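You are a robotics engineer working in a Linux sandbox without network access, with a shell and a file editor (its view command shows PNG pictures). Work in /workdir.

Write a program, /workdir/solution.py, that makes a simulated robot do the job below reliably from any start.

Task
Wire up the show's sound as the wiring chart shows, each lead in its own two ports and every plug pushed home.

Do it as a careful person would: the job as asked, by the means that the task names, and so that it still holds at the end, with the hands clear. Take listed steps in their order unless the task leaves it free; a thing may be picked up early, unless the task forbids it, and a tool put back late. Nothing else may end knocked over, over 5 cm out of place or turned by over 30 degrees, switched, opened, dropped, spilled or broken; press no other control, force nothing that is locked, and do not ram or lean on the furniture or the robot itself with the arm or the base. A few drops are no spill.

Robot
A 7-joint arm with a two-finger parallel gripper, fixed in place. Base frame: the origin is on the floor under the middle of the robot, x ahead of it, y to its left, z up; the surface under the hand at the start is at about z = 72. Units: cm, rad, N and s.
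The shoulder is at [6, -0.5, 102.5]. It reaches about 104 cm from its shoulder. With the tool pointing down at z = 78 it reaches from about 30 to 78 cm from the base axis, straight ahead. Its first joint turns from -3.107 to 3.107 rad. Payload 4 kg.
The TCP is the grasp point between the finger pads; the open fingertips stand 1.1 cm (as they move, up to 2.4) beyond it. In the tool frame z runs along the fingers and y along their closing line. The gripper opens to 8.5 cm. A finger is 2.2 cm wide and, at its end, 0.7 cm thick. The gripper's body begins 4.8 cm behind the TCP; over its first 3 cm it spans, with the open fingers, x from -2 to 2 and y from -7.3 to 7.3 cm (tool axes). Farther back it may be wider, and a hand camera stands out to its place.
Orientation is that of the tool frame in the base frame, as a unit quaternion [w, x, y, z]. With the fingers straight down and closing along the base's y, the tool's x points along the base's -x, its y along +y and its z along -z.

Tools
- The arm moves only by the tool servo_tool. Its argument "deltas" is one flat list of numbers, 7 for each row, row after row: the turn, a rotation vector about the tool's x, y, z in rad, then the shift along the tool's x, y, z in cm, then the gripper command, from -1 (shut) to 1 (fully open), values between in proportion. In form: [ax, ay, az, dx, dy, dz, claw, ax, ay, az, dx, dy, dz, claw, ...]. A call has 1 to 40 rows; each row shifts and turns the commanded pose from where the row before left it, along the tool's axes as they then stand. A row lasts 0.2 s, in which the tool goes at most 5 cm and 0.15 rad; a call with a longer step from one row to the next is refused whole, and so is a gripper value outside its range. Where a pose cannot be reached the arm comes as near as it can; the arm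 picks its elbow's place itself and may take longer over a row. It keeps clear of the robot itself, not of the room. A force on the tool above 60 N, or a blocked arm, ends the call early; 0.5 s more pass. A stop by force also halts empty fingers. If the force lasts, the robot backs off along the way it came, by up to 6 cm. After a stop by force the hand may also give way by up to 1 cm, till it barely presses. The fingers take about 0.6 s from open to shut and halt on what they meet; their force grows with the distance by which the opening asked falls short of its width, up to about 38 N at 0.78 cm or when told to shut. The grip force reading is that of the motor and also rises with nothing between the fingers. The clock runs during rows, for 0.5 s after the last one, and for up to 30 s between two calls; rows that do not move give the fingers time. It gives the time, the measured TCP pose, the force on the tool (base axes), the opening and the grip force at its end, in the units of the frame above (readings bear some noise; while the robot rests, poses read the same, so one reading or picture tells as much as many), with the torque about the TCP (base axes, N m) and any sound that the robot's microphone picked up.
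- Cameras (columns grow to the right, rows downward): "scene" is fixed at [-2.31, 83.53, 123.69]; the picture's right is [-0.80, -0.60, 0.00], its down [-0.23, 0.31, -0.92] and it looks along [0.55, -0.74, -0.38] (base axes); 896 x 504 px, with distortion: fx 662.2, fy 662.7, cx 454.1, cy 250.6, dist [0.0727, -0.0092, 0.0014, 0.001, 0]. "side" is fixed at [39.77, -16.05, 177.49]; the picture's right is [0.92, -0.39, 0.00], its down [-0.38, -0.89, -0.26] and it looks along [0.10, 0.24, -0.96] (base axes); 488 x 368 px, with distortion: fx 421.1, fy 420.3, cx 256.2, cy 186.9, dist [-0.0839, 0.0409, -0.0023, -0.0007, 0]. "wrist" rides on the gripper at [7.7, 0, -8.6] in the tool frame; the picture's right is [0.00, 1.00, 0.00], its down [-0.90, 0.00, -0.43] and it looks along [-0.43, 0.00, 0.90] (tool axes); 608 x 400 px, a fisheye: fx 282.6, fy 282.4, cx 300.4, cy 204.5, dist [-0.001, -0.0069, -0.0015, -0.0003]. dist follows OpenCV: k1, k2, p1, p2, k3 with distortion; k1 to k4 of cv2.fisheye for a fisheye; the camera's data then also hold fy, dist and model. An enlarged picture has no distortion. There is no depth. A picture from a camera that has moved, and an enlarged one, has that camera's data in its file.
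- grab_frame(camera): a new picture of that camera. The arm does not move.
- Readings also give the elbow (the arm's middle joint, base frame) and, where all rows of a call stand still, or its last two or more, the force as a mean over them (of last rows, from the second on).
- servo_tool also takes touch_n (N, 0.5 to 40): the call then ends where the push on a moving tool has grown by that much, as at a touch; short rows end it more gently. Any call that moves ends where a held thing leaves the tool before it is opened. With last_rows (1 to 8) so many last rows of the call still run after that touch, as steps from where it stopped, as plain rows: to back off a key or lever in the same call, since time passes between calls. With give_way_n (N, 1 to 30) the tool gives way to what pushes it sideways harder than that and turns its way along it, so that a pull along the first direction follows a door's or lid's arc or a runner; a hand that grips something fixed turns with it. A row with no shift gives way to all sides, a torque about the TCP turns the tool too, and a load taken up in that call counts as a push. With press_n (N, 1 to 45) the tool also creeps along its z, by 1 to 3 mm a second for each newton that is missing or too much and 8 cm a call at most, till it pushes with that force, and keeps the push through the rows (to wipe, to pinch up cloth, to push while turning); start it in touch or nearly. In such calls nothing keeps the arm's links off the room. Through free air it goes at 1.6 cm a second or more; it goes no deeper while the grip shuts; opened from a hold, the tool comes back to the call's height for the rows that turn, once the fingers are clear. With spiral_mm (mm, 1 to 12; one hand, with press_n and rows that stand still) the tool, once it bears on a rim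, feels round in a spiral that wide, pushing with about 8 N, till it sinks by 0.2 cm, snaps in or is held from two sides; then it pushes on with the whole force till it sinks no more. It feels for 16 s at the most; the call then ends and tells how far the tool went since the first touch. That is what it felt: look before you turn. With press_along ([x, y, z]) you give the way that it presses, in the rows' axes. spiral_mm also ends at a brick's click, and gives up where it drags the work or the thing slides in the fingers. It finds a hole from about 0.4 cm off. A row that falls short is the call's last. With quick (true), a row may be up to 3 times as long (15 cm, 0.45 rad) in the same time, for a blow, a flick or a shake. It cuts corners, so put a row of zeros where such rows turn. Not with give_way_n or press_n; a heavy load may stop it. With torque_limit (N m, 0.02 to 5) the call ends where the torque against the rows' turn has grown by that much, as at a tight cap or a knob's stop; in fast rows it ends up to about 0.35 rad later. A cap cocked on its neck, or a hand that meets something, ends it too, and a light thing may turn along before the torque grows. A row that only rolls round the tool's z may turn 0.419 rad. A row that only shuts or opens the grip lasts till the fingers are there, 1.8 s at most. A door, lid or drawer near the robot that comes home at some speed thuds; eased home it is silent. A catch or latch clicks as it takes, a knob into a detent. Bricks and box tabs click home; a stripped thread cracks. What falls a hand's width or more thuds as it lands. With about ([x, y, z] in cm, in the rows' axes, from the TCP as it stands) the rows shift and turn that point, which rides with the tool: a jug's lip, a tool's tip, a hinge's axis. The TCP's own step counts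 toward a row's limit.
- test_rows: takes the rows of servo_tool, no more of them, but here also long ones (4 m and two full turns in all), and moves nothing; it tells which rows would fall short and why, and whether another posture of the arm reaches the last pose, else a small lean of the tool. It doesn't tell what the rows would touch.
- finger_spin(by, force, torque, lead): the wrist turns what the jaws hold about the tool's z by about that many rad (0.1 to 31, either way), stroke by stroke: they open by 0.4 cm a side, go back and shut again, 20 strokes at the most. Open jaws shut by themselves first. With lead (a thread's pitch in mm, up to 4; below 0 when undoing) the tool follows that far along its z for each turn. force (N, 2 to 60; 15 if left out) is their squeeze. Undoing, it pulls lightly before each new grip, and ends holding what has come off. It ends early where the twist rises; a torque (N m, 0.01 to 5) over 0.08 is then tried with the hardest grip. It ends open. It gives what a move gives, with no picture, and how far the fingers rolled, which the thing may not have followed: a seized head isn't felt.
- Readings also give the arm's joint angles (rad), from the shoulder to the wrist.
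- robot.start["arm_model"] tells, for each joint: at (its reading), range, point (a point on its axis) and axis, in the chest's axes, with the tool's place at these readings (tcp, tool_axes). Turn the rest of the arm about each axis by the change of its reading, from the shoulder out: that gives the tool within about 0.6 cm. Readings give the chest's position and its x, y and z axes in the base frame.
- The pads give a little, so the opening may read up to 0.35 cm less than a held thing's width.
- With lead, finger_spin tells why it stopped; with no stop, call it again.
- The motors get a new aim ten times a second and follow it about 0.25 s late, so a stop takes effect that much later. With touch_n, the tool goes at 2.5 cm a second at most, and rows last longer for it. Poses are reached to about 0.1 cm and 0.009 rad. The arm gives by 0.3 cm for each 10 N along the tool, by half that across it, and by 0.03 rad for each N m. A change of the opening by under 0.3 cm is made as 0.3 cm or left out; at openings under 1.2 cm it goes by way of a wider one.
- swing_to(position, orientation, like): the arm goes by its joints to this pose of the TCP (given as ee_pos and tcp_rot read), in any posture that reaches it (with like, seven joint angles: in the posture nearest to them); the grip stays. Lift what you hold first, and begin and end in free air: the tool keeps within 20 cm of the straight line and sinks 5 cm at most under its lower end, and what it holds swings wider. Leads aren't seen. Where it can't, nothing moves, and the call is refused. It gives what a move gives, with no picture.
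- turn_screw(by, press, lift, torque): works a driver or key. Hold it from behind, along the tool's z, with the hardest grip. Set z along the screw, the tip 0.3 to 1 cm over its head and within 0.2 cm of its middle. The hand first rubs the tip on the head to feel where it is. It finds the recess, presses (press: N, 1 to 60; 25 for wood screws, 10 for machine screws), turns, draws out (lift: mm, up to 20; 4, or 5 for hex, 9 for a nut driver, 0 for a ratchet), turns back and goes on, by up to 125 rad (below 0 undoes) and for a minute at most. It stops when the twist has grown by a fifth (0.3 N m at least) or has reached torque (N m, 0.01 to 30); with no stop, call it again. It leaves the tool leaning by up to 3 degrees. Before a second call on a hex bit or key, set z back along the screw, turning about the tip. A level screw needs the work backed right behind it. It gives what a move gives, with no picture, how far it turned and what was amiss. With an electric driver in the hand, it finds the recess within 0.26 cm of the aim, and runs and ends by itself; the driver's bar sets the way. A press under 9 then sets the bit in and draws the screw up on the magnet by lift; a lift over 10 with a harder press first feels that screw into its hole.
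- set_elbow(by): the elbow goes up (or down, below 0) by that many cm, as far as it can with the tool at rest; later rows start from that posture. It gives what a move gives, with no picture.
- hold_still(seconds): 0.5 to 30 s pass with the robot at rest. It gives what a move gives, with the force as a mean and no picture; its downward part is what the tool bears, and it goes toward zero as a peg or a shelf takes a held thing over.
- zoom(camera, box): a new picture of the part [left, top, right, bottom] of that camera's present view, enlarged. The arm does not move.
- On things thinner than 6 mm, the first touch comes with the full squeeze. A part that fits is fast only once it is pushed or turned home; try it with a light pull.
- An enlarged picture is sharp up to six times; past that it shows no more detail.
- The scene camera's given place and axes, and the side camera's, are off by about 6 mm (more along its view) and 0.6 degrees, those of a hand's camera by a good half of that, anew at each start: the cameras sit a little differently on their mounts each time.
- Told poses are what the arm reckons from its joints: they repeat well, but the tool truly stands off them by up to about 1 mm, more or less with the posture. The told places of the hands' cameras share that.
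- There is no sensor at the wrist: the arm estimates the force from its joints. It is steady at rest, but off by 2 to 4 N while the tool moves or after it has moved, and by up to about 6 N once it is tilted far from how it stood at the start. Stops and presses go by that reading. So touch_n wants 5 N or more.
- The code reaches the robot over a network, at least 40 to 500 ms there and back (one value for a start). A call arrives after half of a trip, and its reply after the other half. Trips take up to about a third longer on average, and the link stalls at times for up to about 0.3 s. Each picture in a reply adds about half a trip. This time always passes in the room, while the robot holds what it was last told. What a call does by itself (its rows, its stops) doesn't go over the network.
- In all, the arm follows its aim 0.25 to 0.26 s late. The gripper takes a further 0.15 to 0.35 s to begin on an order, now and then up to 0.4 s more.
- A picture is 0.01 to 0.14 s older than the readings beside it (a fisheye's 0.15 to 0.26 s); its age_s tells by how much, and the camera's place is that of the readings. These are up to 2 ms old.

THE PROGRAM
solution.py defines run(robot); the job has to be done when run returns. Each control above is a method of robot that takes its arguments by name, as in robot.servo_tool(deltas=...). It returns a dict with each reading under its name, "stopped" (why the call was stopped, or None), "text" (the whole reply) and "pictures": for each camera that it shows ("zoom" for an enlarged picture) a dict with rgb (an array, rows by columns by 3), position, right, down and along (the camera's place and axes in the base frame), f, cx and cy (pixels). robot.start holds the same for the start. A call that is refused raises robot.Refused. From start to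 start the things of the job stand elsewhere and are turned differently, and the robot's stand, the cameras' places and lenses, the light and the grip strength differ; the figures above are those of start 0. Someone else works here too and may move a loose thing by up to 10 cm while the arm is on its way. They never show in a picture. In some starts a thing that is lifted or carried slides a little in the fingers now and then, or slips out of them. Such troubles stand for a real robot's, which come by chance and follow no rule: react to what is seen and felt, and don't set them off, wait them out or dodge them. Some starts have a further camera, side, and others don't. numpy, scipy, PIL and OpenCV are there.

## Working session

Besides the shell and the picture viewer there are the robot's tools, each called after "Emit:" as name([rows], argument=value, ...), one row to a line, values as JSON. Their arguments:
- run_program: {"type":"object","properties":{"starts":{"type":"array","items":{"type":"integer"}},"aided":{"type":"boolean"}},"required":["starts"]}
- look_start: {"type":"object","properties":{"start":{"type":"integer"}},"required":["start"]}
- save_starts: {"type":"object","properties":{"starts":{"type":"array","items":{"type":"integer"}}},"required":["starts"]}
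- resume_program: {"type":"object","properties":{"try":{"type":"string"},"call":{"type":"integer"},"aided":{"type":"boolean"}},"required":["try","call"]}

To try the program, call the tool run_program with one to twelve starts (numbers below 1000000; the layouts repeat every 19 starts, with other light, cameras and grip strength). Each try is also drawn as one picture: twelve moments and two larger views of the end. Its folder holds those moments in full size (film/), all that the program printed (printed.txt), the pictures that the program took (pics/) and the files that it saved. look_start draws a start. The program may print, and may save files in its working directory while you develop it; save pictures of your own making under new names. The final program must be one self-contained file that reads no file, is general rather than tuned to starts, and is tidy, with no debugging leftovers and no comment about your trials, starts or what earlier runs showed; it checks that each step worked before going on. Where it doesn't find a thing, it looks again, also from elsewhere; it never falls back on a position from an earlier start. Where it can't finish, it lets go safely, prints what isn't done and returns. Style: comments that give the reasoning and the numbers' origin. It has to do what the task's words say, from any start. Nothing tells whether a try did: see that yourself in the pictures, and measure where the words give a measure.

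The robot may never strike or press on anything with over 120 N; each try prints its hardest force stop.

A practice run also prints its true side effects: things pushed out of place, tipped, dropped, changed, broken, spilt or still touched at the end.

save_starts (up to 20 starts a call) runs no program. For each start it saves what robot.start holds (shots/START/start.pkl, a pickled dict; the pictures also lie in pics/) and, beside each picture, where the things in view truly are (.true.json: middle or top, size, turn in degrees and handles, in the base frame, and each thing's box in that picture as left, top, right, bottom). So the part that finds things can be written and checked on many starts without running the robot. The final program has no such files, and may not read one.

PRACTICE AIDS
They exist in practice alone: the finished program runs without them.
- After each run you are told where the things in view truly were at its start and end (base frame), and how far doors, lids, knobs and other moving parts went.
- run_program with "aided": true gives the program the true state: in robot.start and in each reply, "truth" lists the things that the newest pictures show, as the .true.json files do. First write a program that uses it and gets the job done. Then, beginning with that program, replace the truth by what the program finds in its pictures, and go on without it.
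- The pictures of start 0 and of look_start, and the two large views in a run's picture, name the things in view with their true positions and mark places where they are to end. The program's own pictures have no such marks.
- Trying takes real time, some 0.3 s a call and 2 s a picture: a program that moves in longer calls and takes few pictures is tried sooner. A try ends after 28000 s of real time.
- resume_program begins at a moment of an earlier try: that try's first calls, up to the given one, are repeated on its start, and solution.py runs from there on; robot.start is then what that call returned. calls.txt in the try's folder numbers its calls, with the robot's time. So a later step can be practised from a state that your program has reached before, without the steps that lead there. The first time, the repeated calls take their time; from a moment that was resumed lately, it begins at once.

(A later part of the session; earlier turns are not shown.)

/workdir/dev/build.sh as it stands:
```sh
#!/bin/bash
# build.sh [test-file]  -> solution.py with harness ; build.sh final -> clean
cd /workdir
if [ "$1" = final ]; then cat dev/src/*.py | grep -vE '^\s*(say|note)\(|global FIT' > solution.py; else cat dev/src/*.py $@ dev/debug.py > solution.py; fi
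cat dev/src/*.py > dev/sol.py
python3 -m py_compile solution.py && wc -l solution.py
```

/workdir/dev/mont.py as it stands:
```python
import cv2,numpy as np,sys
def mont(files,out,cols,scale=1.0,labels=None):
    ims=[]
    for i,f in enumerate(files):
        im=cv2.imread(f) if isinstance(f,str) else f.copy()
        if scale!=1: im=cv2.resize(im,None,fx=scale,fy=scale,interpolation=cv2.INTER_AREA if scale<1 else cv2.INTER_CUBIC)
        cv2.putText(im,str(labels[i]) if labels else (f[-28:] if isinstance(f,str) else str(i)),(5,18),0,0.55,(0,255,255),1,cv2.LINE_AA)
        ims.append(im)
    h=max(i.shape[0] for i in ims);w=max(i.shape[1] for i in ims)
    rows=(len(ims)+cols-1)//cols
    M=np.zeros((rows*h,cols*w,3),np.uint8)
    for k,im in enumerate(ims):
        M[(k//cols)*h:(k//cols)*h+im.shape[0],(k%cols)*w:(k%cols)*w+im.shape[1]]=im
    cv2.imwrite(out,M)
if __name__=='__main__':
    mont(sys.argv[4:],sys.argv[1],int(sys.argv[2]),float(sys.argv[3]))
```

```bash
cd /workdir; cat dev/src/e_plan.py
```

```text
# ------------------------------------------------------------------------ planning grasps

PAD = 1.1           # half the width of a finger
FINGER = 0.75       # its thickness at the tip
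PUSH, HARD_PUSH = 32, 45        # N; the task says that a plug takes 45 at the most
HOP = 1.4           # a barrel that is lifted this far passes over the other leads
TILT = rad(17)      # of the hand on a plug; see Planner.for_plugging
SAG = rad(10)       # PUSH at the fingertips, 20 cm from the wrist, at 0.03 rad for each N m


def hand_outline(opening):
    """Points on the hand's outside, from the fingertips, in tool axes.

    The measures were taken from side views of the gripper.
    """
    w = opening / 2
    back = np.r_[0, 0.5, 1.2:11.5:0.7]
    side = np.interp(back, (0, 0.5, 3.3, 4, 8.7, 10, 11.5),
                     (w + FINGER, w + 1.35, w + 1.5, w + 3.05, 6.3, 6.4, 4.5))
    depth = np.interp(back, (3.3, 4), (PAD, 1.4))
    parts = [np.column_stack([i * depth, j * side, -back]) for i in (-1, 1) for j in (-1, 1)]
    # Up to the ports' height the points stand so close that no plug fits between them.
    parts += [np.column_stack([i * depth, j * side, -back])[:8]
              for i, j in np.r_[grid((-1, 1), (-0.5, 0, 0.5)), grid([0], (-1, 1))]]
    links = grid((-1.95, 1.95), (-w - 2, w + 2), -np.arange(3.9, 11.5, 0.9))
    circle = 3.75 * np.exp(1j * rad(np.arange(0, 360, 30)))
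    body = [flat(circle, z) for z in (-11.4, -13, -15, -19, -26)]
    back_box = grid((-5.5, -3.3), (-1.5, 1.5), (-10.2, -12, -13.7))
    camera = [grid([x], (-1.3, 1.3), [z])
              for x, z in ((6.5, -11.5), (7.7, -11), (8.9, -10.4), (10, -12.8))]
    wrist_box = grid((4, 7.8), (-4.5, 0, 4.5), (-15.4, -18.4))
    return np.concatenate([*parts, links, *body, back_box, *camera, wrist_box])


def placed(poses, points):
    """Points given in tool axes from the fingertips, for each pose: poses by points by 3."""
    return poses[..., None, :3] + points @ np.swapaxes(tool_axes(poses), -1, -2)


class Desk:
    """The ports, the plugs that are in them, and all that the hand has to keep clear of."""

    def __init__(self, ports):
        self.ports = ports
        self.plugged = {}       # port's name: how far its plug stands out, None till it is seen

    def plugged_ports(self):
        return [self.ports[name] for name in self.plugged]

    def obstacles(self):
        """Boxes as (low corner, high corner); sizes as measured in enlarged pictures."""
        y = {name: port[1] for name, port in self.ports.items()}
        left, speaker = y["HOST OUT"], y["SPEAKER IN"]
        boxes = [
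            ((0, speaker - 4.6, -9), (10, left + 3.1, 8.4)),                      # all the fronts
            ((1.5, y["RECORDER B"] - 3.5, 0), (10, y["MIXER IN 1"] + 2.5, 10)),   # knobs and keys
            ((3.9, y["STOVE OUT"] - 3.1, 0), (7, left + 3.1, 12.5)),              # aerials
            ((0, speaker - 4.6, 0), (9, speaker + 4.6, 14.4)),                    # the speaker
            ((11, speaker, 0), (50, left, 34)),                                   # the chart
            ((-30, left + 16, -9), (30, 200, 200)),                               # a tall stand
            ((-40, -200, 0), (50, speaker - 19, 15)),                             # ornaments
        ]
        # A plug in its port, with the first 2.5 cm of its cord, which hardly bend.
        for port in self.plugged_ports():
            boxes.append((port - (BARREL + SLEEVE + 2.5, 0.7, 0.7), port + (0, 0.7, 0.7)))
        return np.array(boxes, np.float32)

    def clearance(self, poses, opening):
        """The least distance, up to 5 cm, from the hand to an obstacle; below 0 they overlap."""
        points = placed(poses, hand_outline(opening)).astype(np.float32)
        first, last = points.reshape(-1, 3).min(0), points.reshape(-1, 3).max(0)
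        least = np.full(poses.shape[:-1], 5.0)
        for low, high in self.obstacles():
            if (first < high + 5).all() and (last > low - 5).all():
                out = np.maximum(low - points, points - high)
                distance = np.linalg.norm(np.maximum(out, 0), axis=-1) + np.minimum(out.max(-1), 0)
                least = np.minimum(least, distance.min(-1))
        return least


class Hold:
    """Where a plug sits in the hand: the middle of its barrel's front, from the fingertips
    in tool axes, and the hand's tilt at which the plug is level.  The pads see to the rest."""

    def __init__(self, front, tilt):
        self.front, self.tilt = np.array([front[0], 0, front[2]]), tilt

    def at(self, ahead):
        return self.front + np.multiply.outer(ahead, [np.cos(self.tilt), 0, np.sin(self.tilt)])

    def pose(self, front, roll):
        """The hand's pose that has the barrel's front there, pointing into the boxes."""
        pose = np.array([0, 0, 0, 0, self.tilt, roll])
        return shifted(pose, front - tool_axes(pose) @ self.front)


class Grasp:
    """A pose for the fingers to come down in, and their opening on the way.

    kind is "plug" (to plug it in), "barrel" or "cord" (to shift it by that part, to the pose
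    goal) or "edge" (to haul it up); behind is how far along the lead it is from the barrel's
    middle.
    """

    def __init__(self, kind, plug, pose, opening, cost, behind):
        self.kind, self.plug, self.pose = kind, plug, pose
        self.opening, self.cost, self.behind = opening, cost, behind
        self.goal = None

    def above(self, height):
        """On the way in: straight above, but for the hand's roll."""
        yaw, _, roll = self.pose[3:]
        return shifted(self.pose, height * ((0, 0, 1) - np.tan(roll) * heading(yaw + np.pi / 2)))

    def hold(self):
        front = self.plug.at(BARREL / 2) - self.pose[:3]
        return Hold(front @ tool_axes(self.pose), self.pose[4])


def across(points, yaws, tilts, rolls, floor, opening):
    """Poses that straddle a round thing, at points on its axis, with the lowest corner of
    the fingers at the height floor; and how long a line the pads then touch on it."""
    lowest = (PAD * np.abs(np.sin(tilts)) * np.cos(rolls)
              + (opening / 2 + FINGER) * np.abs(np.sin(rolls)))
    past = (points[:, 2] - floor - lowest) / np.cos(rolls)
    tips = points + (past * np.sin(rolls))[:, None] * heading(yaws + np.pi / 2)
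    tips[:, 2] = floor + lowest
    touch = PAD + np.clip(past / np.maximum(np.abs(np.tan(tilts)), 0.1), -PAD, PAD)
    return np.column_stack([tips, yaws, tilts, rolls]), touch


def dragged(chain, moves):
    """Where the last two points of a chain end if its first link is dragged by each move.

    All are x + iy.  The other links trail, each after the one before.
    """
    lengths = np.abs(np.diff(chain))
    chain = np.tile(chain, (len(moves), 1))
    for _ in range(15):
        chain[:, :2] += moves[:, None] / 15
        for i in range(2, chain.shape[1]):
            trailing = np.exp(1j * np.angle(chain[:, i] - chain[:, i - 1]))
            chain[:, i] = chain[:, i - 1] + lengths[i - 1] * trailing
    return chain[:, -2], chain[:, -1]


def least_cost(grasps):
    return min(filter(None, grasps), key=lambda grasp: grasp.cost, default=None)


class Planner:
    """Chooses grasps.  Costs are in arbitrary units: 0 is ideal, 2 is doubtful."""

    def __init__(self, arm, desk):
        self.arm, self.desk = arm, desk
        self.failed = []        # grasps that did not work

    def crushing(self, top, heights, poses, opening, width):
        """A cost for leads under the fingers, on their way down and in to that width.

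        It is the mean depth to which the fingers would press into them, 1.5 for 0.1 mm.
        """
        sweep = np.linspace(width / 2, opening / 2 + FINGER + 0.1, 9)
        along = np.linspace(-PAD - 0.1, PAD + 0.1, 9)
        knuckle = opening / 2 + np.array([1.05, 1.35])
        points = placed(poses, np.r_[grid(along, np.r_[-sweep, sweep], [0]),
                                     grid(along[2:-2], np.r_[-knuckle, knuckle], [-0.5])])
        depths = top.read(heights, points) - np.maximum(points[..., 2], 0.05)
        return 150 * np.maximum(depths, 0).mean(1)

    def cheapest(self, kind, plug, poses, opening, cost, behind, margin=0.2):
        """A dozen or more of the cheapest poses that the arm reaches and that clear the boxes."""
        poses = self.arm.unwound(poses)
        strain = self.arm.strain(poses)
        cost = cost + strain ** 2
        for grasp in self.failed:
            if grasp.kind == kind:      # rather try another place, 3 cm or more away
                cost = cost + np.maximum(1.5 - np.abs(plan(poses) - plan(grasp.pose)) / 2, 0)
        order = np.array([i for i in np.argsort(cost) if strain[i] < 1 and cost[i] < 15], int)
        grasps = []
        for part in np.array_split(order, len(order) // 300 + 1):
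            if len(grasps) >= 12 or not len(part):
                break
            for i, clear in zip(part, self.desk.clearance(poses[part], opening)):
                if clear > margin:
                    total = cost[i] + max(0, margin + 0.5 - clear)
                    grasps.append(Grasp(kind, plug, poses[i], opening, total, behind[i]))
        return grasps

    def port_roll(self, hold, port, slack=0.0):
        """The roll about the plug's axis that is easiest on the arm at this port, or None.

        slack eases the limits, for a plug that is already in the hand.
        """
        rolls = rad(np.arange(-45, 46, 5))
        # The stroke begins with the longer pin 1.5 cm before the port.
        poses = [hold.pose(port - (back, 0, 0), roll) for roll in rolls for back in (0, 4.5)]
        strain = self.arm.strain(np.array(poses)).reshape(-1, 2).max(1)
        # Under the push the hand swings towards the boxes.
        sagged = Hold(hold.front, hold.tilt - SAG)
        clear = self.desk.clearance(np.array([sagged.pose(port, roll) for roll in rolls]), 2.2)
        cost = 3 * strain ** 2 + np.abs(rolls) + np.maximum(-clear, 0)
        cost += 100 * ((strain > 1 + slack) | (clear < -slack))
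        return rolls[cost.argmin()] if cost.min() < 100 else None

    def for_plugging(self, top, plug, port):
        """The best grasp across the barrel from which the plug can go into the port, or None.

        The camera is on the pin's side, where it sees the pin.  The fingers point ahead by
        about TILT, which lifts the camera over the boxes and keeps the links off their
        fronts, and take the barrel's rear two thirds.
        """
        heights, r = top.heights(plug), plug.size[0]
        behind, turn, tilt, roll = grid((0.5, 0.75, 0.3), rad([0, -7, 7]), TILT + rad([-4, 0, 3]),
                                        rad(np.arange(-12, 13, 3))).T
        grasps = []
        for gap in (0.5, 0.3):
            opening = 2 * (r + gap)
            poses, touch = across(plug.at(-behind), plug.yaw + turn, tilt, roll, 0.03, opening)
            # On too short a line of touch the plug pitches or is squeezed out.
            cost = (self.crushing(top, heights, poses, opening, 2 * r) + 3 * np.abs(turn)
                    + 2 * np.abs(roll) + 3 * np.abs(tilt - TILT) + np.abs(behind - 0.5)
                    + 2 * (0.5 - gap) + 2 * np.maximum(1.7 - touch, 0) + 20 * (touch < 1.2))
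            grasps += self.cheapest("plug", plug, poses, opening, cost, behind)
        grasps.sort(key=lambda grasp: grasp.cost)
        fit = (grasp for grasp in grasps[:60] if self.port_roll(grasp.hold(), port) is not None)
        return next(fit, None)

    def barrel_pinch(self, top, plug):
        """The best way to pinch a barrel that only has to be shifted, or None.

        The hand may lean away from a box, or to keep one finger above a cord.  Beyond 24
        degrees that finger would hardly get behind the barrel.
        """
        opening = 2 * plug.size[0] + 0.4
        side, roll, tilt, turn, behind = grid((0, np.pi), rad(np.arange(-24, 25, 4)),
                                              rad([0, 7, -7]), rad([0, -10, 10]), (0, 0.7, -0.7)).T
        poses, _ = across(plug.at(-behind), plug.yaw + side + turn, tilt, roll, -0.05, opening)
        cost = (0.4 + self.crushing(top, top.heights(plug), poses, opening, opening - 0.4)
                + 8 * roll ** 2 + 3 * np.abs(tilt) + 3 * np.abs(turn) + 0.5 * np.abs(behind))
        return least_cost(self.cheapest("barrel", plug, poses, opening, cost, behind, margin=0.05))

    def cord_press(self, top, plug, cord, stretch):
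        """The best way to set the shut fingertips on a stretch of the cord, or None.

        The cord clings to them more than to the table, so it can be slid even from the foot
        of a box, where no finger fits behind it.  The nearer the plug, the better it follows.
        """
        stretch = range(stretch[0], min(stretch[1], len(cord) - 2))
        if not stretch:
            return None
        i, turn, aside, tilt = grid(stretch, rad(np.arange(0, 360, 22.5)), (0, -1, 1),
                                    rad([0, 5, -5, 18, -18])).T
        i = i.astype(int)
        yaws = np.angle(plan(cord[i - 2] - cord[i + 2]))
        # The cord stays 0.45 cm inside the tips' edge.  A hand that leans well over, which
        # gains it 10 cm of reach, has the cord under the edge that is then 0.3 cm lower.
        leaning = np.abs(tilt) > rad(10)
        aside *= (0.3 + 0.3 * np.abs(np.sin(turn))) * ~leaning
        tips = cord[i] + aside[:, None] * heading(yaws + np.pi / 2) + (0, 0, 0.05)
        ahead = (PAD - 0.45) * np.sign(tilt)[:, None] * heading(yaws + turn)
        tips[leaning] += ahead[leaning] + (0, 0, 0.3)
        poses = np.column_stack([tips, yaws + turn, tilt, np.zeros(len(i))])
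        others = top.heights()
        top.draw(others, cord, 0.9, 0)
        footprint = grid(np.linspace(-1.2, 1.2, 7), np.linspace(-1.1, 1.1, 7), [0])
        under = top.read(others, placed(poses, footprint)).mean(1)
        own = top.read(top.layers[plug.colour], cord[i[:, None] + np.arange(-2, 3)]).mean(1)
        behind = TO_CORD + 0.5 * i
        cost = (0.4 + 20 * under + 4 * (1 - own) + 0.08 * behind + 0.4 * np.abs(aside)
                + 5 * np.abs(tilt) + np.maximum(2 - STRIP - poses[:, 0], 0))
        return least_cost(self.cheapest("cord", plug, poses, 0.0, cost, behind, margin=0.05))

    def edge_pinch(self, top, plug):
        """The best way to pinch a cord just outside the table's edge, over which it hangs.

        Being stiff, it leaves the edge in an arc.  The pads, 2.2 cm wide, meet that arc a
        little more than their half width out and a little below the table top.
        """
        band = (np.abs(top.points[..., 0] + STRIP - 0.8) < 0.5) & (top.layers[plug.colour] > 0.5)
        places = top.points[band][:, 1]
        if not len(places):
            return None
        nearest = places[np.abs(places - plug.middle[1]).argmin()]
        y = np.median(places[np.abs(places - nearest) < 1.5])
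        leans = rad(np.arange(-30, 31, 10))
        out, depth, yaw, tilt, roll = grid((1.45, 1.9), (1.5, 0.8), (0, np.pi), leans, leans).T
        poses = np.column_stack([-STRIP - out, np.full(len(out), y), -depth, yaw, tilt, roll])
        opening = 3.5       # wide, since the cord may go over the edge at a slant
        hand = placed(poses, hand_outline(opening))
        on_table = ((hand[..., 0] > -STRIP - 0.2) & (hand[..., 2] < 0.6)).any(1)
        cost = out - depth / 2 + np.abs(tilt) + np.abs(roll) + 50 * on_table
        return least_cost(self.cheapest("edge", plug, poses, opening, cost, np.zeros(len(out))))

    def hoisting_way(self, grasp, anchor):
        """Poses that haul a cord up from the edge and lay it down towards the row's middle.

        The hand stays as far from the lead's port as it began, less a little for the bend.
        High over that port it is farther from the edge than the rest of the cord is long.
        """
        start = grasp.pose
        sleeve = np.array([-BARREL - SLEEVE, start[1] if anchor is None else anchor[1], PORT_Z])
        reach = min(np.linalg.norm(start[:3] - sleeve), STRIP) - 3
        inward = -np.sign(sleeve[1])
        way = [grasp.above(6)]
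        # As seen from the port: half way up, overhead, half way down and near the table.
        for back, aside, up in ((1, 0.15, 1), (0.15, 0.35, 1), (0.25, 1, 0.9), (0.55, 1, 0.15)):
            place = sleeve + reach * unit(np.array([-back, inward * aside, up]))
            poses = grid(*place[:, None], [start[3]], *[rad(np.arange(-40, 41, 10))] * 2)
            cost = 5 * self.arm.strain(poses) ** 2 + np.linalg.norm(poses[:, 4:], axis=1)
            way.append(poses[(cost + 50 * (self.desk.clearance(poses, 4.0) < 1.5)).argmin()])
        return way

    def for_shifting(self, top, plug, anchor):
        """The best way to get a plug into the open, or None.

        anchor is the port that holds the lead's other end, or None.  Only the plug's own
        half of the cord counts: the other may arch up to that port.
        """
        cord = top.trace(plug)
        grasps = [self.cord_press(top, plug, cord, part) for part in ((3, 9), (9, 25), (25, 50))]
        grasps = list(filter(None, grasps + [plug.score and self.barrel_pinch(top, plug)]))
        for grasp in grasps:
            self.set_goal(top, cord, grasp, anchor)
        return least_cost(grasps)

    def edge_risk(self, top, plug, cord, held, moves):
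        """For each move of a cord by its point held, how many cm it would push another lead
        on into the table's outer third.  One with neither end in a port might fall off."""
        others = top.leads_with(2, but=plug.colour)
        # The plug's side goes all the way; on the other side the move dies away in 25 cm.
        number = np.arange(0, min(len(cord), held + 40), 4)
        starts = plan(np.r_[plug.at(np.array([0, 2.5])), cord[number]])
        moves, same = np.unique(moves, return_inverse=True)
        ends = starts + np.outer(moves, np.r_[1, 1, np.minimum(1 - (number - held) / 50, 1)])
        way = np.linspace(starts, ends, 16)
        pushed = np.clip(np.minimum(way.real, -2 / 3 * STRIP) - ends.real, 0, None)
        return (pushed * (top.read(others, flat(way)) > 0.5)).max((0, 2))[same]

    def set_goal(self, top, cord, grasp, anchor):
        """Find the pose to which the hand should take a lead so that its plug lies free."""
        plug = grasp.plug
        turns = rad(np.arange(-90, 91, 15)) if grasp.kind == "barrel" else [0]
        dx, dy, turn = grid(np.arange(-15, 16, 1.0), np.arange(-15, 16, 1.0), turns).T
        moves = dx + 1j * dy
        poses = grasp.pose + np.column_stack([dx, dy, turn]) @ np.eye(6)[[0, 1, 3]]
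        # The cord is stiff.  It springs back from a short move or a sharp turn, and a long
        # move drags the rest of it about.
        cost = 0.1 * np.abs(moves) + 0.8 * np.abs(turn) + 50 * (np.abs(moves) < 3.5)
        pointing, middles = np.exp(1j * (plug.yaw + turn)), plan(plug.middle) + moves
        held = int(2 * max(grasp.behind - TO_CORD, 0))      # the point of the cord that is held
        if grasp.behind > 7:
            # From here on the plug trails.  Links of 4 cm stand for the cord's stiffness;
            # it can't be pushed.
            joints = np.linspace(held, 0, held // 8 + 2).astype(int)
            chain = plan(np.r_[cord[joints], plug.at([BARREL / 2])])
            rears, fronts = dragged(chain, moves)
            pointing = np.exp(1j * np.angle(fronts - rears))
            middles = fronts - BARREL / 2 * pointing
            pushed = (moves * np.exp(-1j * np.angle(chain[1] - chain[0]))).real
            cost += 0.5 * np.maximum(pushed, 0)

        heights = top.heights(plug)
        top.draw(heights, cord[:held + 16], 0.9, 0)
        room = cv2.distanceTransform((heights == 0).astype(np.uint8), cv2.DIST_L2, 3) * top.CELL
        # A later grasp needs 2.3 cm beside the barrel, and a little more for a miss.
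        for along, wanted in ((-1.4, 3.0), (0.5, 3.0), (3.0, 1.2)):
            cost += np.maximum(wanted - top.read(room, flat(middles + along * pointing)), 0)
        if grasp.kind == "cord":        # what lies in the way is swept along
            for start, end in ((plug.middle, middles), (grasp.pose, plan(poses))):
                way = flat(np.linspace(plan(start), end, 16)[3:])
                cost += 0.8 * (top.read(room, way) < 0.6).any(0)
            # A cord that is held at both ends may then wind round the fingers.
            met = np.maximum.accumulate(top.read(top.leads_with(0), way) > 0.5)
            cost += 0.3 * np.abs(moves) * met.sum(0) / 16
        cost += 2 * self.edge_risk(top, plug, cord, held, moves)
        later = np.column_stack([flat(middles), np.angle(pointing),
                                 np.tile((TILT, 0), (len(moves), 1))])
        cost += 2 * self.arm.strain(later) ** 2 + 2 * self.arm.strain(poses) ** 2
        # The open hand needs 7.5 cm before the boxes.  A plug that isn't seen may hang well
        # below the table's edge.
        from_edge = 6 if plug.score else 14
        cost += 1.5 * np.maximum(middles.real + 7.5, 0)
        cost += np.maximum(from_edge - STRIP - middles.real, 0)
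        cost += 5 * np.maximum(3 - STRIP - poses[:, 0], 0)
        # Neither the last joint nor the cord may run out.
        cost += 50 * (np.abs(self.arm.unwound(poses)[:, 3] - poses[:, 3]) > 1)
        if anchor is not None:
            length = np.linalg.norm(poses[:, :3] - anchor, axis=1) + grasp.behind
            cost += np.maximum(length - CORD_LENGTH, 0)
        # Clearance is slow to work out, so only the best goals are checked, then their ways.
        best = np.argsort(cost)[:250]
        cost[best] += 50 * (self.desk.clearance(poses[best], 2.2) < 0.5)
        best = best[np.argsort(cost[best])[:100]]
        ways = np.linspace(grasp.pose, poses[best], 8)
        ways[..., 2] += HOP * (grasp.kind == "barrel")
        clear = self.desk.clearance(ways.reshape(-1, 6), 0.0).reshape(8, -1)
        cost[best] += 50 * (clear.min(0) < np.minimum(clear[0] - 0.05, 0.4))
        i = best[cost[best].argmin()]
        grasp.goal, grasp.cost = poses[i], grasp.cost + min(0.4 * cost[i], 10)
```

```bash
cd /workdir; cat runs/041_start212/pics/226_zoom.json; ls runs/041_start212/film; cat dev/t5.py; cat dev/show.sh | head -20; grep -h "hardest\|stopped" -r runs/03[0-9]*/debug.txt | grep -i "force" | head -10
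```

```text
00_0s.png
01_30s.png
02_70s.png
03_93s.png
04_135s.png
05_170s.png
06_251s.png
07_318s.png
08_442s.png
09_548s.png
10_714s.png
11_753s.png

WIRING = {"red": ("HOST OUT", "MIXER IN 2"), "blue": ("GUEST OUT", "MIXER IN 3"), "yellow": ("STOVE OUT", "MIXER IN 1"),
          "white": ("MIXER A", "RECORDER A"), "green": ("MIXER B", "RECORDER B"), "orange": ("MIXER MON", "SPEAKER IN")}

show () 
{ 
    awk -v a=$2 -v b=$3 '/^  #/{split($1,x,"#"); n=x[2]+0} n>=a && n<=b' runs/$1/debug.txt | grep -v zoom | sed -E 's/q=\[[^]]*\]//; s/stops so far: [0-9], the hardest at [0-9]+ N//; s/; the commanded pose is now the measured one//; s/  +/ /g' | cut -c1-${4:-300}
}
  #57 servo t=896/135 [-22.49  -9.54   1.36] [109.  17.   3.] F[ 1. -2.  3.] o=2.41 q=[-1.1  0.7 -0.3  2.2 -0.6  0.2  1.8] {'touch_n': 12} stopped in row 4: the force on the tool changed by as much as was asked; the commanded pose now lies on the row's line, as far along as the tool got
  #459 servo t=816/1108 [-18.82  15.12   0.88] [-85.  13.  -6.] F[-2.  2.  5.] o=1.15 q=[-0.4  1.1  0.2  1.1 -0.1  1.2 -2.5]  stops so far: 1, the hardest at 68 N | stopped in row 1: the force on the tool passed its limit at 68 N (the readings are from after the stop); the commanded pose is now the measured one
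  #280 servo t=456/501 [-13.63 -42.57   0.75] [-113.   -0.    0.] F[-1.  1. 12.] o=0.00 q=[-1.5  0.6  0.2  2.4 -0.7  0.2 -1.2] {'touch_n': 12} stopped in row 5: the force on the tool changed by as much as was asked; the commanded pose now lies on the row's line, as far along as the tool got
  #382 servo t=576/611 [-14.97 -23.17   1.35] [ 9.  0. -0.] F[ 1. -1. -0.] o=0.00 q=[-1.1  0.6  0.2  2.3 -0.4  0.2  0.2] {'touch_n': 12} stopped in row 3: the force on the tool changed by as much as was asked; the commanded pose now lies on the row's line, as far along as the tool got
  #425 servo t=632/688 [-14.49 -42.33   0.27] [ 2. -0.  0.] F[-0. -1. -0.] o=0.00 q=[-1.8  0.6  0.1  2.3 -0.3  0.2  0.6] {'touch_n': 15} stopped in row 13: the force on the tool changed by as much as was asked; the commanded pose now lies on the row's line, as far along as the tool got
  #476 servo t=717/900 [-18.9   11.92   0.49] [119.   0.  -2.] F[3. 1. 4.] o=0.00 q=[ 0.6  0.7 -0.2  2.2  0.4  0.3  1.6] {'touch_n': 15} stopped in row 20: the force on the tool changed by as much as was asked; the commanded pose now lies on the row's line, as far along as the tool got
  #433 servo t=754/801 [-13.38 -19.02   1.35] [-9.  0.  0.] F[-1. -1.  2.] o=0.00 q=[-1.   0.7  0.2  2.1 -0.3  0.4 -0.2] {'touch_n': 12} stopped in row 3: the force on the tool changed by as much as was asked; the commanded pose now lies on the row's line, as far along as the tool got
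  #201 servo t=343/418 [-15.77  -7.85  11.66] [65. -0. -1.] F[ 5. -3. -2.] o=0.00 q=[-0.5  0.5 -0.4  1.9  0.3  0.8  0.2] {'touch_n': 12} stopped in row 4: the force on the tool changed by as much as was asked; the commanded pose now lies on the row's line, as far along as the tool got
  #271 servo t=695/322 [ -1.08 -20.32   3.05] [ 0. 19.  0.] F[-31.   3.  15.] o=2.20 q=[-0.   0.8 -0.   1.8  0.   0.2  0. ]  stops so far: 12, the hardest at 60 N | stopped in row 1: the force on the tool passed its limit at 60 N (the readings are from after the stop); the commanded pose is now the measured onecat: runs/041_start212/pics/226_zoom.json: No such file or directory
```

View /workdir/runs/041_start212/film.png

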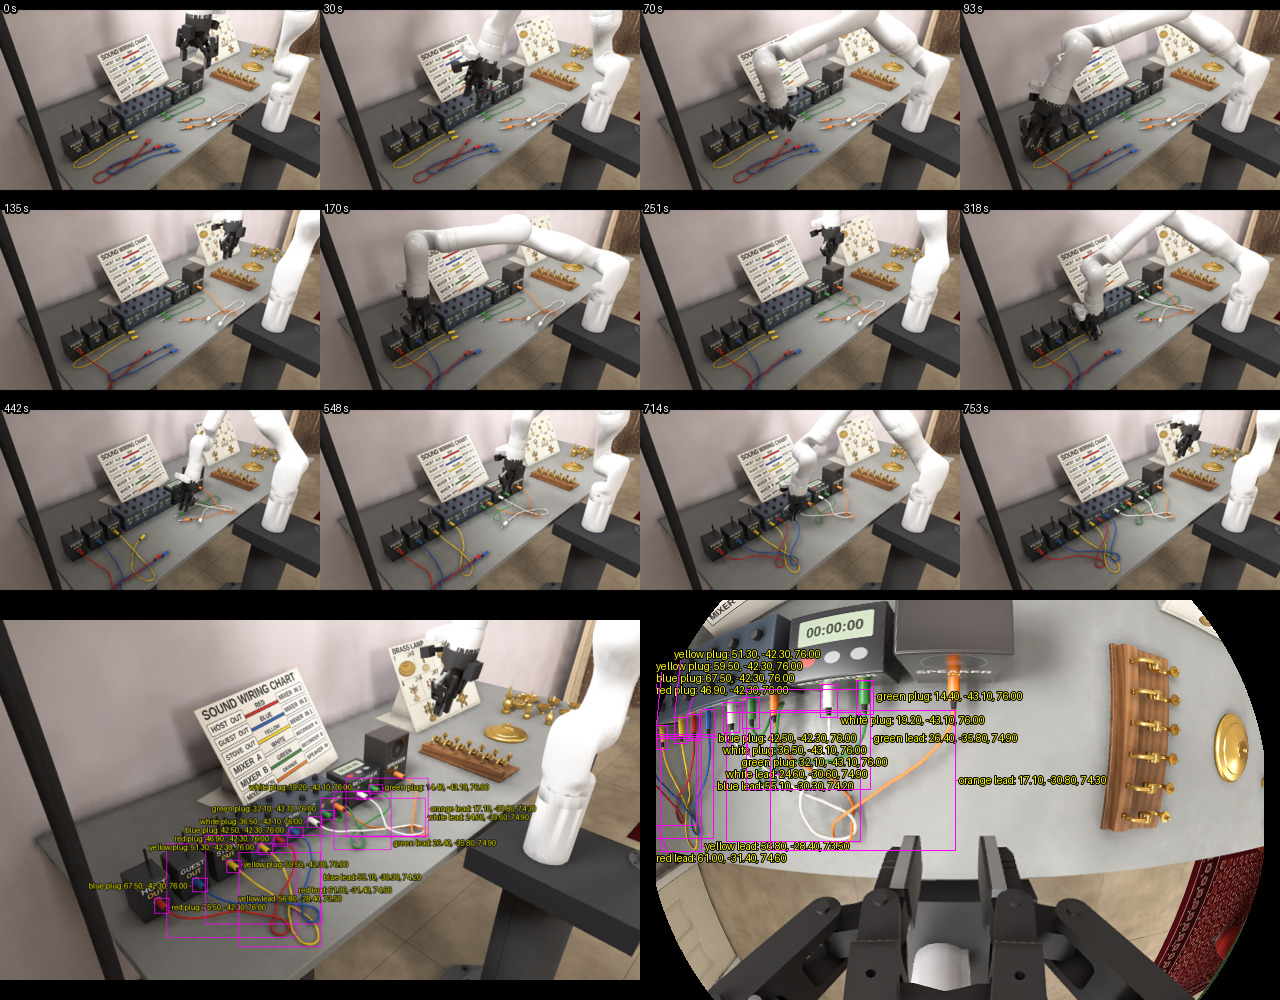

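View /workdir/runs/041_start213/film.png

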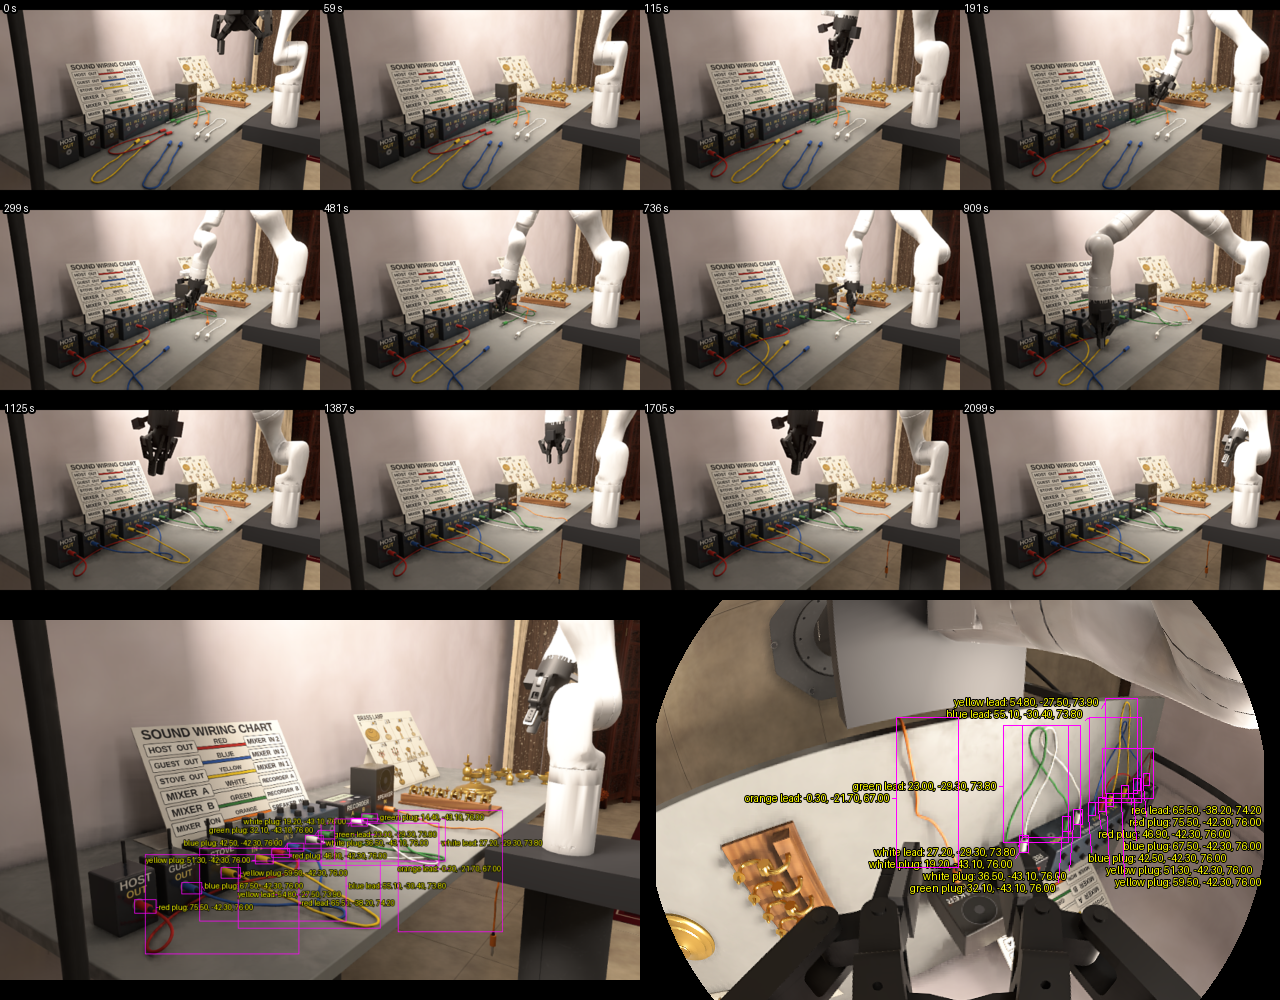

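```bash
cd /workdir; dev/build.sh dev/t5.py
```

```text
2011 solution.py
```

Emit:
run_program(starts=[212,213], aided=false)

```text
start 212: the program ran to its end; ended at 800 s after 549 calls; force stops 0; side effects: none; picture: runs/042_start212/film.png
truly, at the start (base frame, cm): red lead middle [65.5, -29.2, 72.4]; red plug middle [50.5, -26.7, 72.6], turned 96.0 degrees; red plug middle [51.2, -31.9, 72.6], turned -80.0 degrees; blue lead middle [60.5, -27.1, 72.4]; blue plug middle [46.9, -20.3, 72.6], turned -116.0 degrees; blue plug middle [46.1, -23.8, 72.6], turned -110.0 degrees; yellow lead middle [67.8, -40.9, 72.3]; yellow plug middle [53.6, -37.8, 72.6], turned -104.0 degrees; yellow plug middle [52.4, -41.4, 72.6], turned 61.0 degrees; white lead middle [7.0, -19.9, 72.4]; white plug middle [23.3, -19.6, 72.7], turned -164.0 degrees; white plug middle [22.2, -23.0, 72.7], turned 113.0 degrees; green lead middle [18.3, -38.1, 72.3]; green plug middle [34.2, -37.9, 72.7], turned 67.0 degrees; green plug middle [33.8, -41.7, 72.7], turned -90.0 degrees; orange lead middle [17.3, -20.8, 72.3]
truly, at the end (base frame, cm): red lead middle [59.7, -30.9, 74.5]; red plug middle [46.9, -42.3, 76.0], turned -1.0 degrees; red plug middle [75.5, -42.3, 76.0], turned 0.0 degrees; blue lead middle [55.7, -30.9, 74.5]; blue plug middle [67.5, -42.3, 76.0], turned 3.0 degrees; blue plug middle [42.5, -42.3, 76.0], turned 0.0 degrees; yellow lead middle [56.4, -28.3, 73.4]; yellow plug middle [59.5, -42.3, 76.0], turned 2.0 degrees; yellow plug middle [51.3, -42.3, 76.0], turned 2.0 degrees; white lead middle [24.8, -30.3, 74.2]; white plug middle [19.2, -43.1, 76.0], turned -179.0 degrees; white plug middle [36.5, -43.1, 76.0], turned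 -32.0 degrees; green lead middle [24.3, -31.0, 74.0]; green plug middle [14.4, -43.1, 76.0], turned -179.0 degrees; green plug middle [32.1, -43.1, 76.0], turned -2.0 degrees; orange lead middle [17.5, -30.1, 73.9]
All six leads are plugged in as the chart shows.

start 213: the program ran to its end; ended at 1058 s after 658 calls; force stops 0; side effects: none; picture: runs/042_start213/film.png
truly, at the start (base frame, cm): red lead middle [53.0, -37.8, 72.4]; red plug middle [38.8, -34.0, 72.6], turned -51.0 degrees; red plug middle [37.9, -37.7, 72.6], turned 72.0 degrees; blue lead middle [60.3, -21.2, 72.3]; blue plug middle [45.5, -24.4, 72.6], turned 101.0 degrees; blue plug middle [46.8, -28.0, 72.6], turned 63.0 degrees; yellow lead middle [66.2, -32.8, 72.3]; yellow plug middle [51.2, -34.9, 72.6], turned -74.0 degrees; yellow plug middle [52.2, -38.5, 72.6], turned 62.0 degrees; white lead middle [19.3, -24.0, 72.3]; white plug middle [34.2, -20.0, 72.7], turned 99.0 degrees; white plug middle [35.3, -23.6, 72.7], turned -69.0 degrees; green lead middle [10.7, -38.4, 72.4]; green plug middle [26.6, -38.5, 72.7], turned 91.0 degrees; green plug middle [26.0, -41.9, 72.7], turned 84.0 degrees; orange lead middle [7.1, -35.9, 72.7]
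truly, at the end (base frame, cm): red lead middle [65.3, -38.1, 74.3]; red plug middle [75.5, -42.3, 76.0], turned 180.0 degrees; red plug middle [46.9, -42.3, 76.0], turned 0.0 degrees; blue lead middle [55.1, -30.3, 73.8]; blue plug middle [67.5, -42.3, 76.0], turned 178.0 degrees; blue plug middle [42.5, -42.3, 76.0], turned 178.0 degrees; yellow lead middle [54.8, -27.5, 74.0]; yellow plug middle [51.3, -42.3, 76.0], turned 6.0 degrees; yellow plug middle [59.5, -42.3, 76.0], turned 158.0 degrees; white lead middle [27.4, -29.2, 73.8]; white plug middle [19.2, -43.1, 76.0], turned -179.0 degrees; white plug middle [36.5, -43.1, 76.0], turned -5.0 degrees; green lead middle [23.7, -29.1, 73.9]; green plug middle [14.4, -43.1, 76.0], turned -1.0 degrees; green plug middle [32.1, -43.1, 76.0], turned -2.0 degrees; orange lead middle [16.1, -29.3, 73.8]
All six leads are plugged in as the chart shows.
```

```bash
cd /workdir; cat > solution.py <<'E'
def run(robot):
    print(" | ".join(l for l in robot.start["text"].split("\n") if not l.startswith(("chest", "elbow")))[:700])
E
```

```text
(no output)
```

Emit:
resume_program(try="041_start212", call=307)

```text
start 212: the program ran to its end; ended at 445 s after 0 calls; force stops 0; side effects: sd green lead b is still touched; picture: runs/043_start212/film.png
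truly, at the start (base frame, cm): red lead middle [65.5, -29.2, 72.4]; red plug middle [50.5, -26.7, 72.6], turned 96.0 degrees; red plug middle [51.2, -31.9, 72.6], turned -80.0 degrees; blue lead middle [60.5, -27.1, 72.4]; blue plug middle [46.9, -20.3, 72.6], turned -116.0 degrees; blue plug middle [46.1, -23.8, 72.6], turned -110.0 degrees; yellow lead middle [67.8, -40.9, 72.3]; yellow plug middle [53.6, -37.8, 72.6], turned -104.0 degrees; yellow plug middle [52.4, -41.4, 72.6], turned 61.0 degrees; white lead middle [7.0, -19.9, 72.4]; white plug middle [23.3, -19.6, 72.7], turned -164.0 degrees; white plug middle [22.2, -23.0, 72.7], turned 113.0 degrees; green lead middle [18.3, -38.1, 72.3]; green plug middle [34.2, -37.9, 72.7], turned 67.0 degrees; green plug middle [33.8, -41.7, 72.7], turned -90.0 degrees; orange lead middle [17.3, -20.8, 72.3]
truly, at the end (base frame, cm): red lead middle [72.1, -25.1, 73.4]; red plug middle [54.3, -22.4, 72.6], turned -90.0 degrees; red plug middle [75.5, -42.3, 76.0], turned -2.0 degrees; blue lead middle [67.9, -25.2, 73.3]; blue plug middle [67.5, -42.3, 76.0], turned 1.0 degrees; blue plug middle [50.9, -21.7, 72.6], turned -97.0 degrees; yellow lead middle [60.8, -27.1, 72.9]; yellow plug middle [59.5, -42.3, 76.0], turned 5.0 degrees; yellow plug middle [51.1, -35.5, 72.6], turned -73.0 degrees; white lead middle [12.3, -28.1, 73.3]; white plug middle [19.2, -43.1, 76.0], turned -180.0 degrees; white plug middle [25.1, -25.0, 72.7], turned 121.0 degrees; green lead middle [10.1, -33.2, 72.9]; green plug middle [14.4, -43.1, 76.0], turned -179.0 degrees; green plug middle [27.5, -35.7, 72.7], turned -94.0 degrees; orange lead middle [10.9, -26.1, 73.1]
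clock: 445.0 | ee_pos: [25.24, -35.44, 74.65] | tcp_rot: [0.009, 0.988, -0.055, 0.146] | wrist_force: [-1.5, 1.3, 1.8] | mean force: [-1.79, 1.22, 1.95] | moment: [-0.21, -0.16, 0.0] | opening: 1.44 | grip_force: 39.2 | joint angles: [-1.52, 0.742, -0.33, 2.149, -0.288, 0.169, 1.457] | joints allow a turn about the tool's z of: [5.411, -3.142]
```

Emit:
resume_program(try="041_start212", call=438)

```text
start 212: the program ran to its end; ended at 634 s after 0 calls; force stops 1, the hardest at 265 N; side effects: sd blue lead is still touched; picture: runs/044_start212/film.png
truly, at the start (base frame, cm): red lead middle [65.5, -29.2, 72.4]; red plug middle [50.5, -26.7, 72.6], turned 96.0 degrees; red plug middle [51.2, -31.9, 72.6], turned -80.0 degrees; blue lead middle [60.5, -27.1, 72.4]; blue plug middle [46.9, -20.3, 72.6], turned -116.0 degrees; blue plug middle [46.1, -23.8, 72.6], turned -110.0 degrees; yellow lead middle [67.8, -40.9, 72.3]; yellow plug middle [53.6, -37.8, 72.6], turned -104.0 degrees; yellow plug middle [52.4, -41.4, 72.6], turned 61.0 degrees; white lead middle [7.0, -19.9, 72.4]; white plug middle [23.3, -19.6, 72.7], turned -164.0 degrees; white plug middle [22.2, -23.0, 72.7], turned 113.0 degrees; green lead middle [18.3, -38.1, 72.3]; green plug middle [34.2, -37.9, 72.7], turned 67.0 degrees; green plug middle [33.8, -41.7, 72.7], turned -90.0 degrees; orange lead middle [17.3, -20.8, 72.3]
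truly, at the end (base frame, cm): red lead middle [65.4, -26.6, 73.6]; red plug middle [45.5, -25.7, 72.6], turned -89.0 degrees; red plug middle [75.5, -42.3, 76.0], turned -2.0 degrees; blue lead middle [65.1, -25.1, 73.3]; blue plug middle [67.5, -42.3, 76.0], turned 2.0 degrees; blue plug middle [47.9, -20.6, 72.6], turned -110.0 degrees; yellow lead middle [57.0, -28.4, 73.5]; yellow plug middle [59.5, -42.3, 76.0], turned 7.0 degrees; yellow plug middle [51.3, -42.3, 76.0], turned 176.0 degrees; white lead middle [24.6, -30.6, 74.9]; white plug middle [19.2, -43.1, 76.0], turned -179.0 degrees; white plug middle [36.5, -43.1, 76.0], turned -169.0 degrees; green lead middle [26.4, -35.8, 74.9]; green plug middle [14.4, -43.1, 76.0], turned -179.0 degrees; green plug middle [32.1, -43.1, 76.0], turned -174.0 degrees; orange lead middle [17.1, -30.8, 74.3]
clock: 633.7 | ee_pos: [55.7, -22.7, 75.27] | tcp_rot: [-0.111, -0.027, 0.992, 0.048] | wrist_force: [-0.8, 2.6, 3.8] | mean force: [-2.18, 0.73, 6.49] | moment: [-0.23, -0.23, 0.05] | opening: 0.0 | grip_force: 0.1 | joint angles: [-0.305, 1.054, 0.258, 1.147, -0.218, 1.213, -2.52] | joints allow a turn about the tool's z of: [0.873, -6.283] | stops so far: 2, the hardest at 265 N | stopped in row 1: the force on the tool passed its limit at 265 N (the readings are from after the stop); the commanded pose is now the measured one
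```

Emit:
resume_program(try="041_start212", call=437)

```text
start 212: the program ran to its end; ended at 632 s after 0 calls; force stops 0; side effects: none; picture: runs/045_start212/film.png
truly, at the start (base frame, cm): red lead middle [65.5, -29.2, 72.4]; red plug middle [50.5, -26.7, 72.6], turned 96.0 degrees; red plug middle [51.2, -31.9, 72.6], turned -80.0 degrees; blue lead middle [60.5, -27.1, 72.4]; blue plug middle [46.9, -20.3, 72.6], turned -116.0 degrees; blue plug middle [46.1, -23.8, 72.6], turned -110.0 degrees; yellow lead middle [67.8, -40.9, 72.3]; yellow plug middle [53.6, -37.8, 72.6], turned -104.0 degrees; yellow plug middle [52.4, -41.4, 72.6], turned 61.0 degrees; white lead middle [7.0, -19.9, 72.4]; white plug middle [23.3, -19.6, 72.7], turned -164.0 degrees; white plug middle [22.2, -23.0, 72.7], turned 113.0 degrees; green lead middle [18.3, -38.1, 72.3]; green plug middle [34.2, -37.9, 72.7], turned 67.0 degrees; green plug middle [33.8, -41.7, 72.7], turned -90.0 degrees; orange lead middle [17.3, -20.8, 72.3]
truly, at the end (base frame, cm): red lead middle [72.1, -25.2, 73.4]; red plug middle [54.3, -22.5, 72.6], turned 97.0 degrees; red plug middle [75.5, -42.3, 76.0], turned -2.0 degrees; blue lead middle [67.9, -25.2, 73.3]; blue plug middle [67.5, -42.3, 76.0], turned 2.0 degrees; blue plug middle [50.9, -21.7, 72.6], turned -116.0 degrees; yellow lead middle [58.0, -28.7, 73.6]; yellow plug middle [59.5, -42.3, 76.0], turned 6.0 degrees; yellow plug middle [51.3, -42.3, 76.0], turned 176.0 degrees; white lead middle [24.6, -30.6, 74.9]; white plug middle [19.2, -43.1, 76.0], turned -179.0 degrees; white plug middle [36.5, -43.1, 76.0], turned -169.0 degrees; green lead middle [26.4, -35.8, 74.9]; green plug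 middle [14.4, -43.1, 76.0], turned -179.0 degrees; green plug middle [32.1, -43.1, 76.0], turned -174.0 degrees; orange lead middle [17.1, -30.8, 74.3]
clock: 632.4 | ee_pos: [55.49, -22.72, 74.76] | tcp_rot: [-0.114, -0.026, 0.992, 0.05] | wrist_force: [-2.0, 0.3, -0.1] | mean force: [-1.93, 0.35, 0.06] | moment: [-0.07, -0.2, 0.12] | opening: 2.2 | grip_force: 0.1 | joint angles: [-0.309, 1.063, 0.257, 1.147, -0.22, 1.21, -2.52] | joints allow a turn about the tool's z of: [0.873, -6.283] | stops so far: 1
```

```bash
cd /workdir; cat solution.py; ls runs/041_start212/pics | awk -F_ '$1>=425 && $1<=456' | tr '\n' ' '; grep -l "hardest at 68" runs/*/debug.txt
```

```text
def run(robot):
    print(" | ".join(l for l in robot.start["text"].split("\n") if not l.startswith(("chest", "elbow")))[:700])
432_zoom.json 432_zoom.png 438_zoom.json 438_zoom.png 441_zoom.json 441_zoom.png 446_zoom.json 446_zoom.png 450_zoom.json 450_zoom.png runs/021_start30/debug.txt
runs/031_start41/debug.txt
```

```bash
cd /workdir; ls runs/041_start212/pics/*_zoom.png | wc -l; grep -c zoom runs/041_start212/calls.txt; n=$(awk '$1<=433 && $4=="zoom"' runs/041_start212/calls.txt | wc -l); echo $n; ls runs/041_start212/pics/*_zoom.png | sed -n "$((n-3)),$((n+2))p"; python3 dev/mont.py dev/chk/a.png 3 0.7 $(ls runs/041_start212/pics/*_zoom.png | sed -n "$((n-3)),$((n+2))p"); . dev/show.sh; show 031_start41 450 462 260; ls runs/045_start212 runs/045_start212/*/ | head -40
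```

```text
124
124
98
runs/041_start212/pics/470_zoom.png
runs/041_start212/pics/473_zoom.png
runs/041_start212/pics/476_zoom.png
runs/041_start212/pics/479_zoom.png
runs/041_start212/pics/491_zoom.png
runs/041_start212/pics/494_zoom.png
 #450 servo t=801/1090 [-19.81 20.63 26.2 ] [ 0. 10. 0.] F[-0. 0. 1.] o=2.81 
SCAN r(-18.8 14.5 -84 0.98) b(-19.5 11.6 -85 0.94)
 #453 servo t=805/1094 [-23.13 17.63 15.17] [-40. 10. -0.] F[-2. 2. -0.] o=2.81 
GRASP red MIXER IN 2 [-18.8 14.65] [-18.85 15.15 0.47] [-85.47 13. -6. ] 2.2 cost 1.6
 #456 servo t=809/1097 [-18.04 15.16 7.46] [-85. 13. -6.] F[-2. 2. -1.] o=2.21 
 #457 servo t=812/1099 [-18.63 15.15 2.06] [-85. 13. -6.] F[-1. 0. 1.] o=2.21 {'touch_n': 12} 
 #458 servo t=814/1103 [-18.75 15.16 0.48] [-85. 13. -6.] F[-1. 2. 1.] o=2.21 {'touch_n': 12} 
 #459 servo t=816/1108 [-18.82 15.12 0.88] [-85. 13. -6.] F[-2. 2. 5.] o=1.15 | stopped in row 1: the force on the tool passed its limit at 68 N (the readings are from after the stop)
 #461 servo t=821/1113 [-4.68 7.36 4.65] [ 0. 13. 0.] F[-0. 0. 1.] o=0.00 
 #462 servo t=822/1114 [-4.78 7.32 4.3 ] [-0. 13. 0.] F[-1. -0. 1.] o=0.00 
PUTBACK
runs/045_start212:
calls.txt
film
film.png
printed.txt
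solution.py

runs/045_start212/film/:
00_443s.png
01_470s.png
02_470s.png
03_496s.png
04_524s.png
05_524s.png
06_552s.png
07_552s.png
08_581s.png
09_614s.png
10_614s.png
11_632s.png
```

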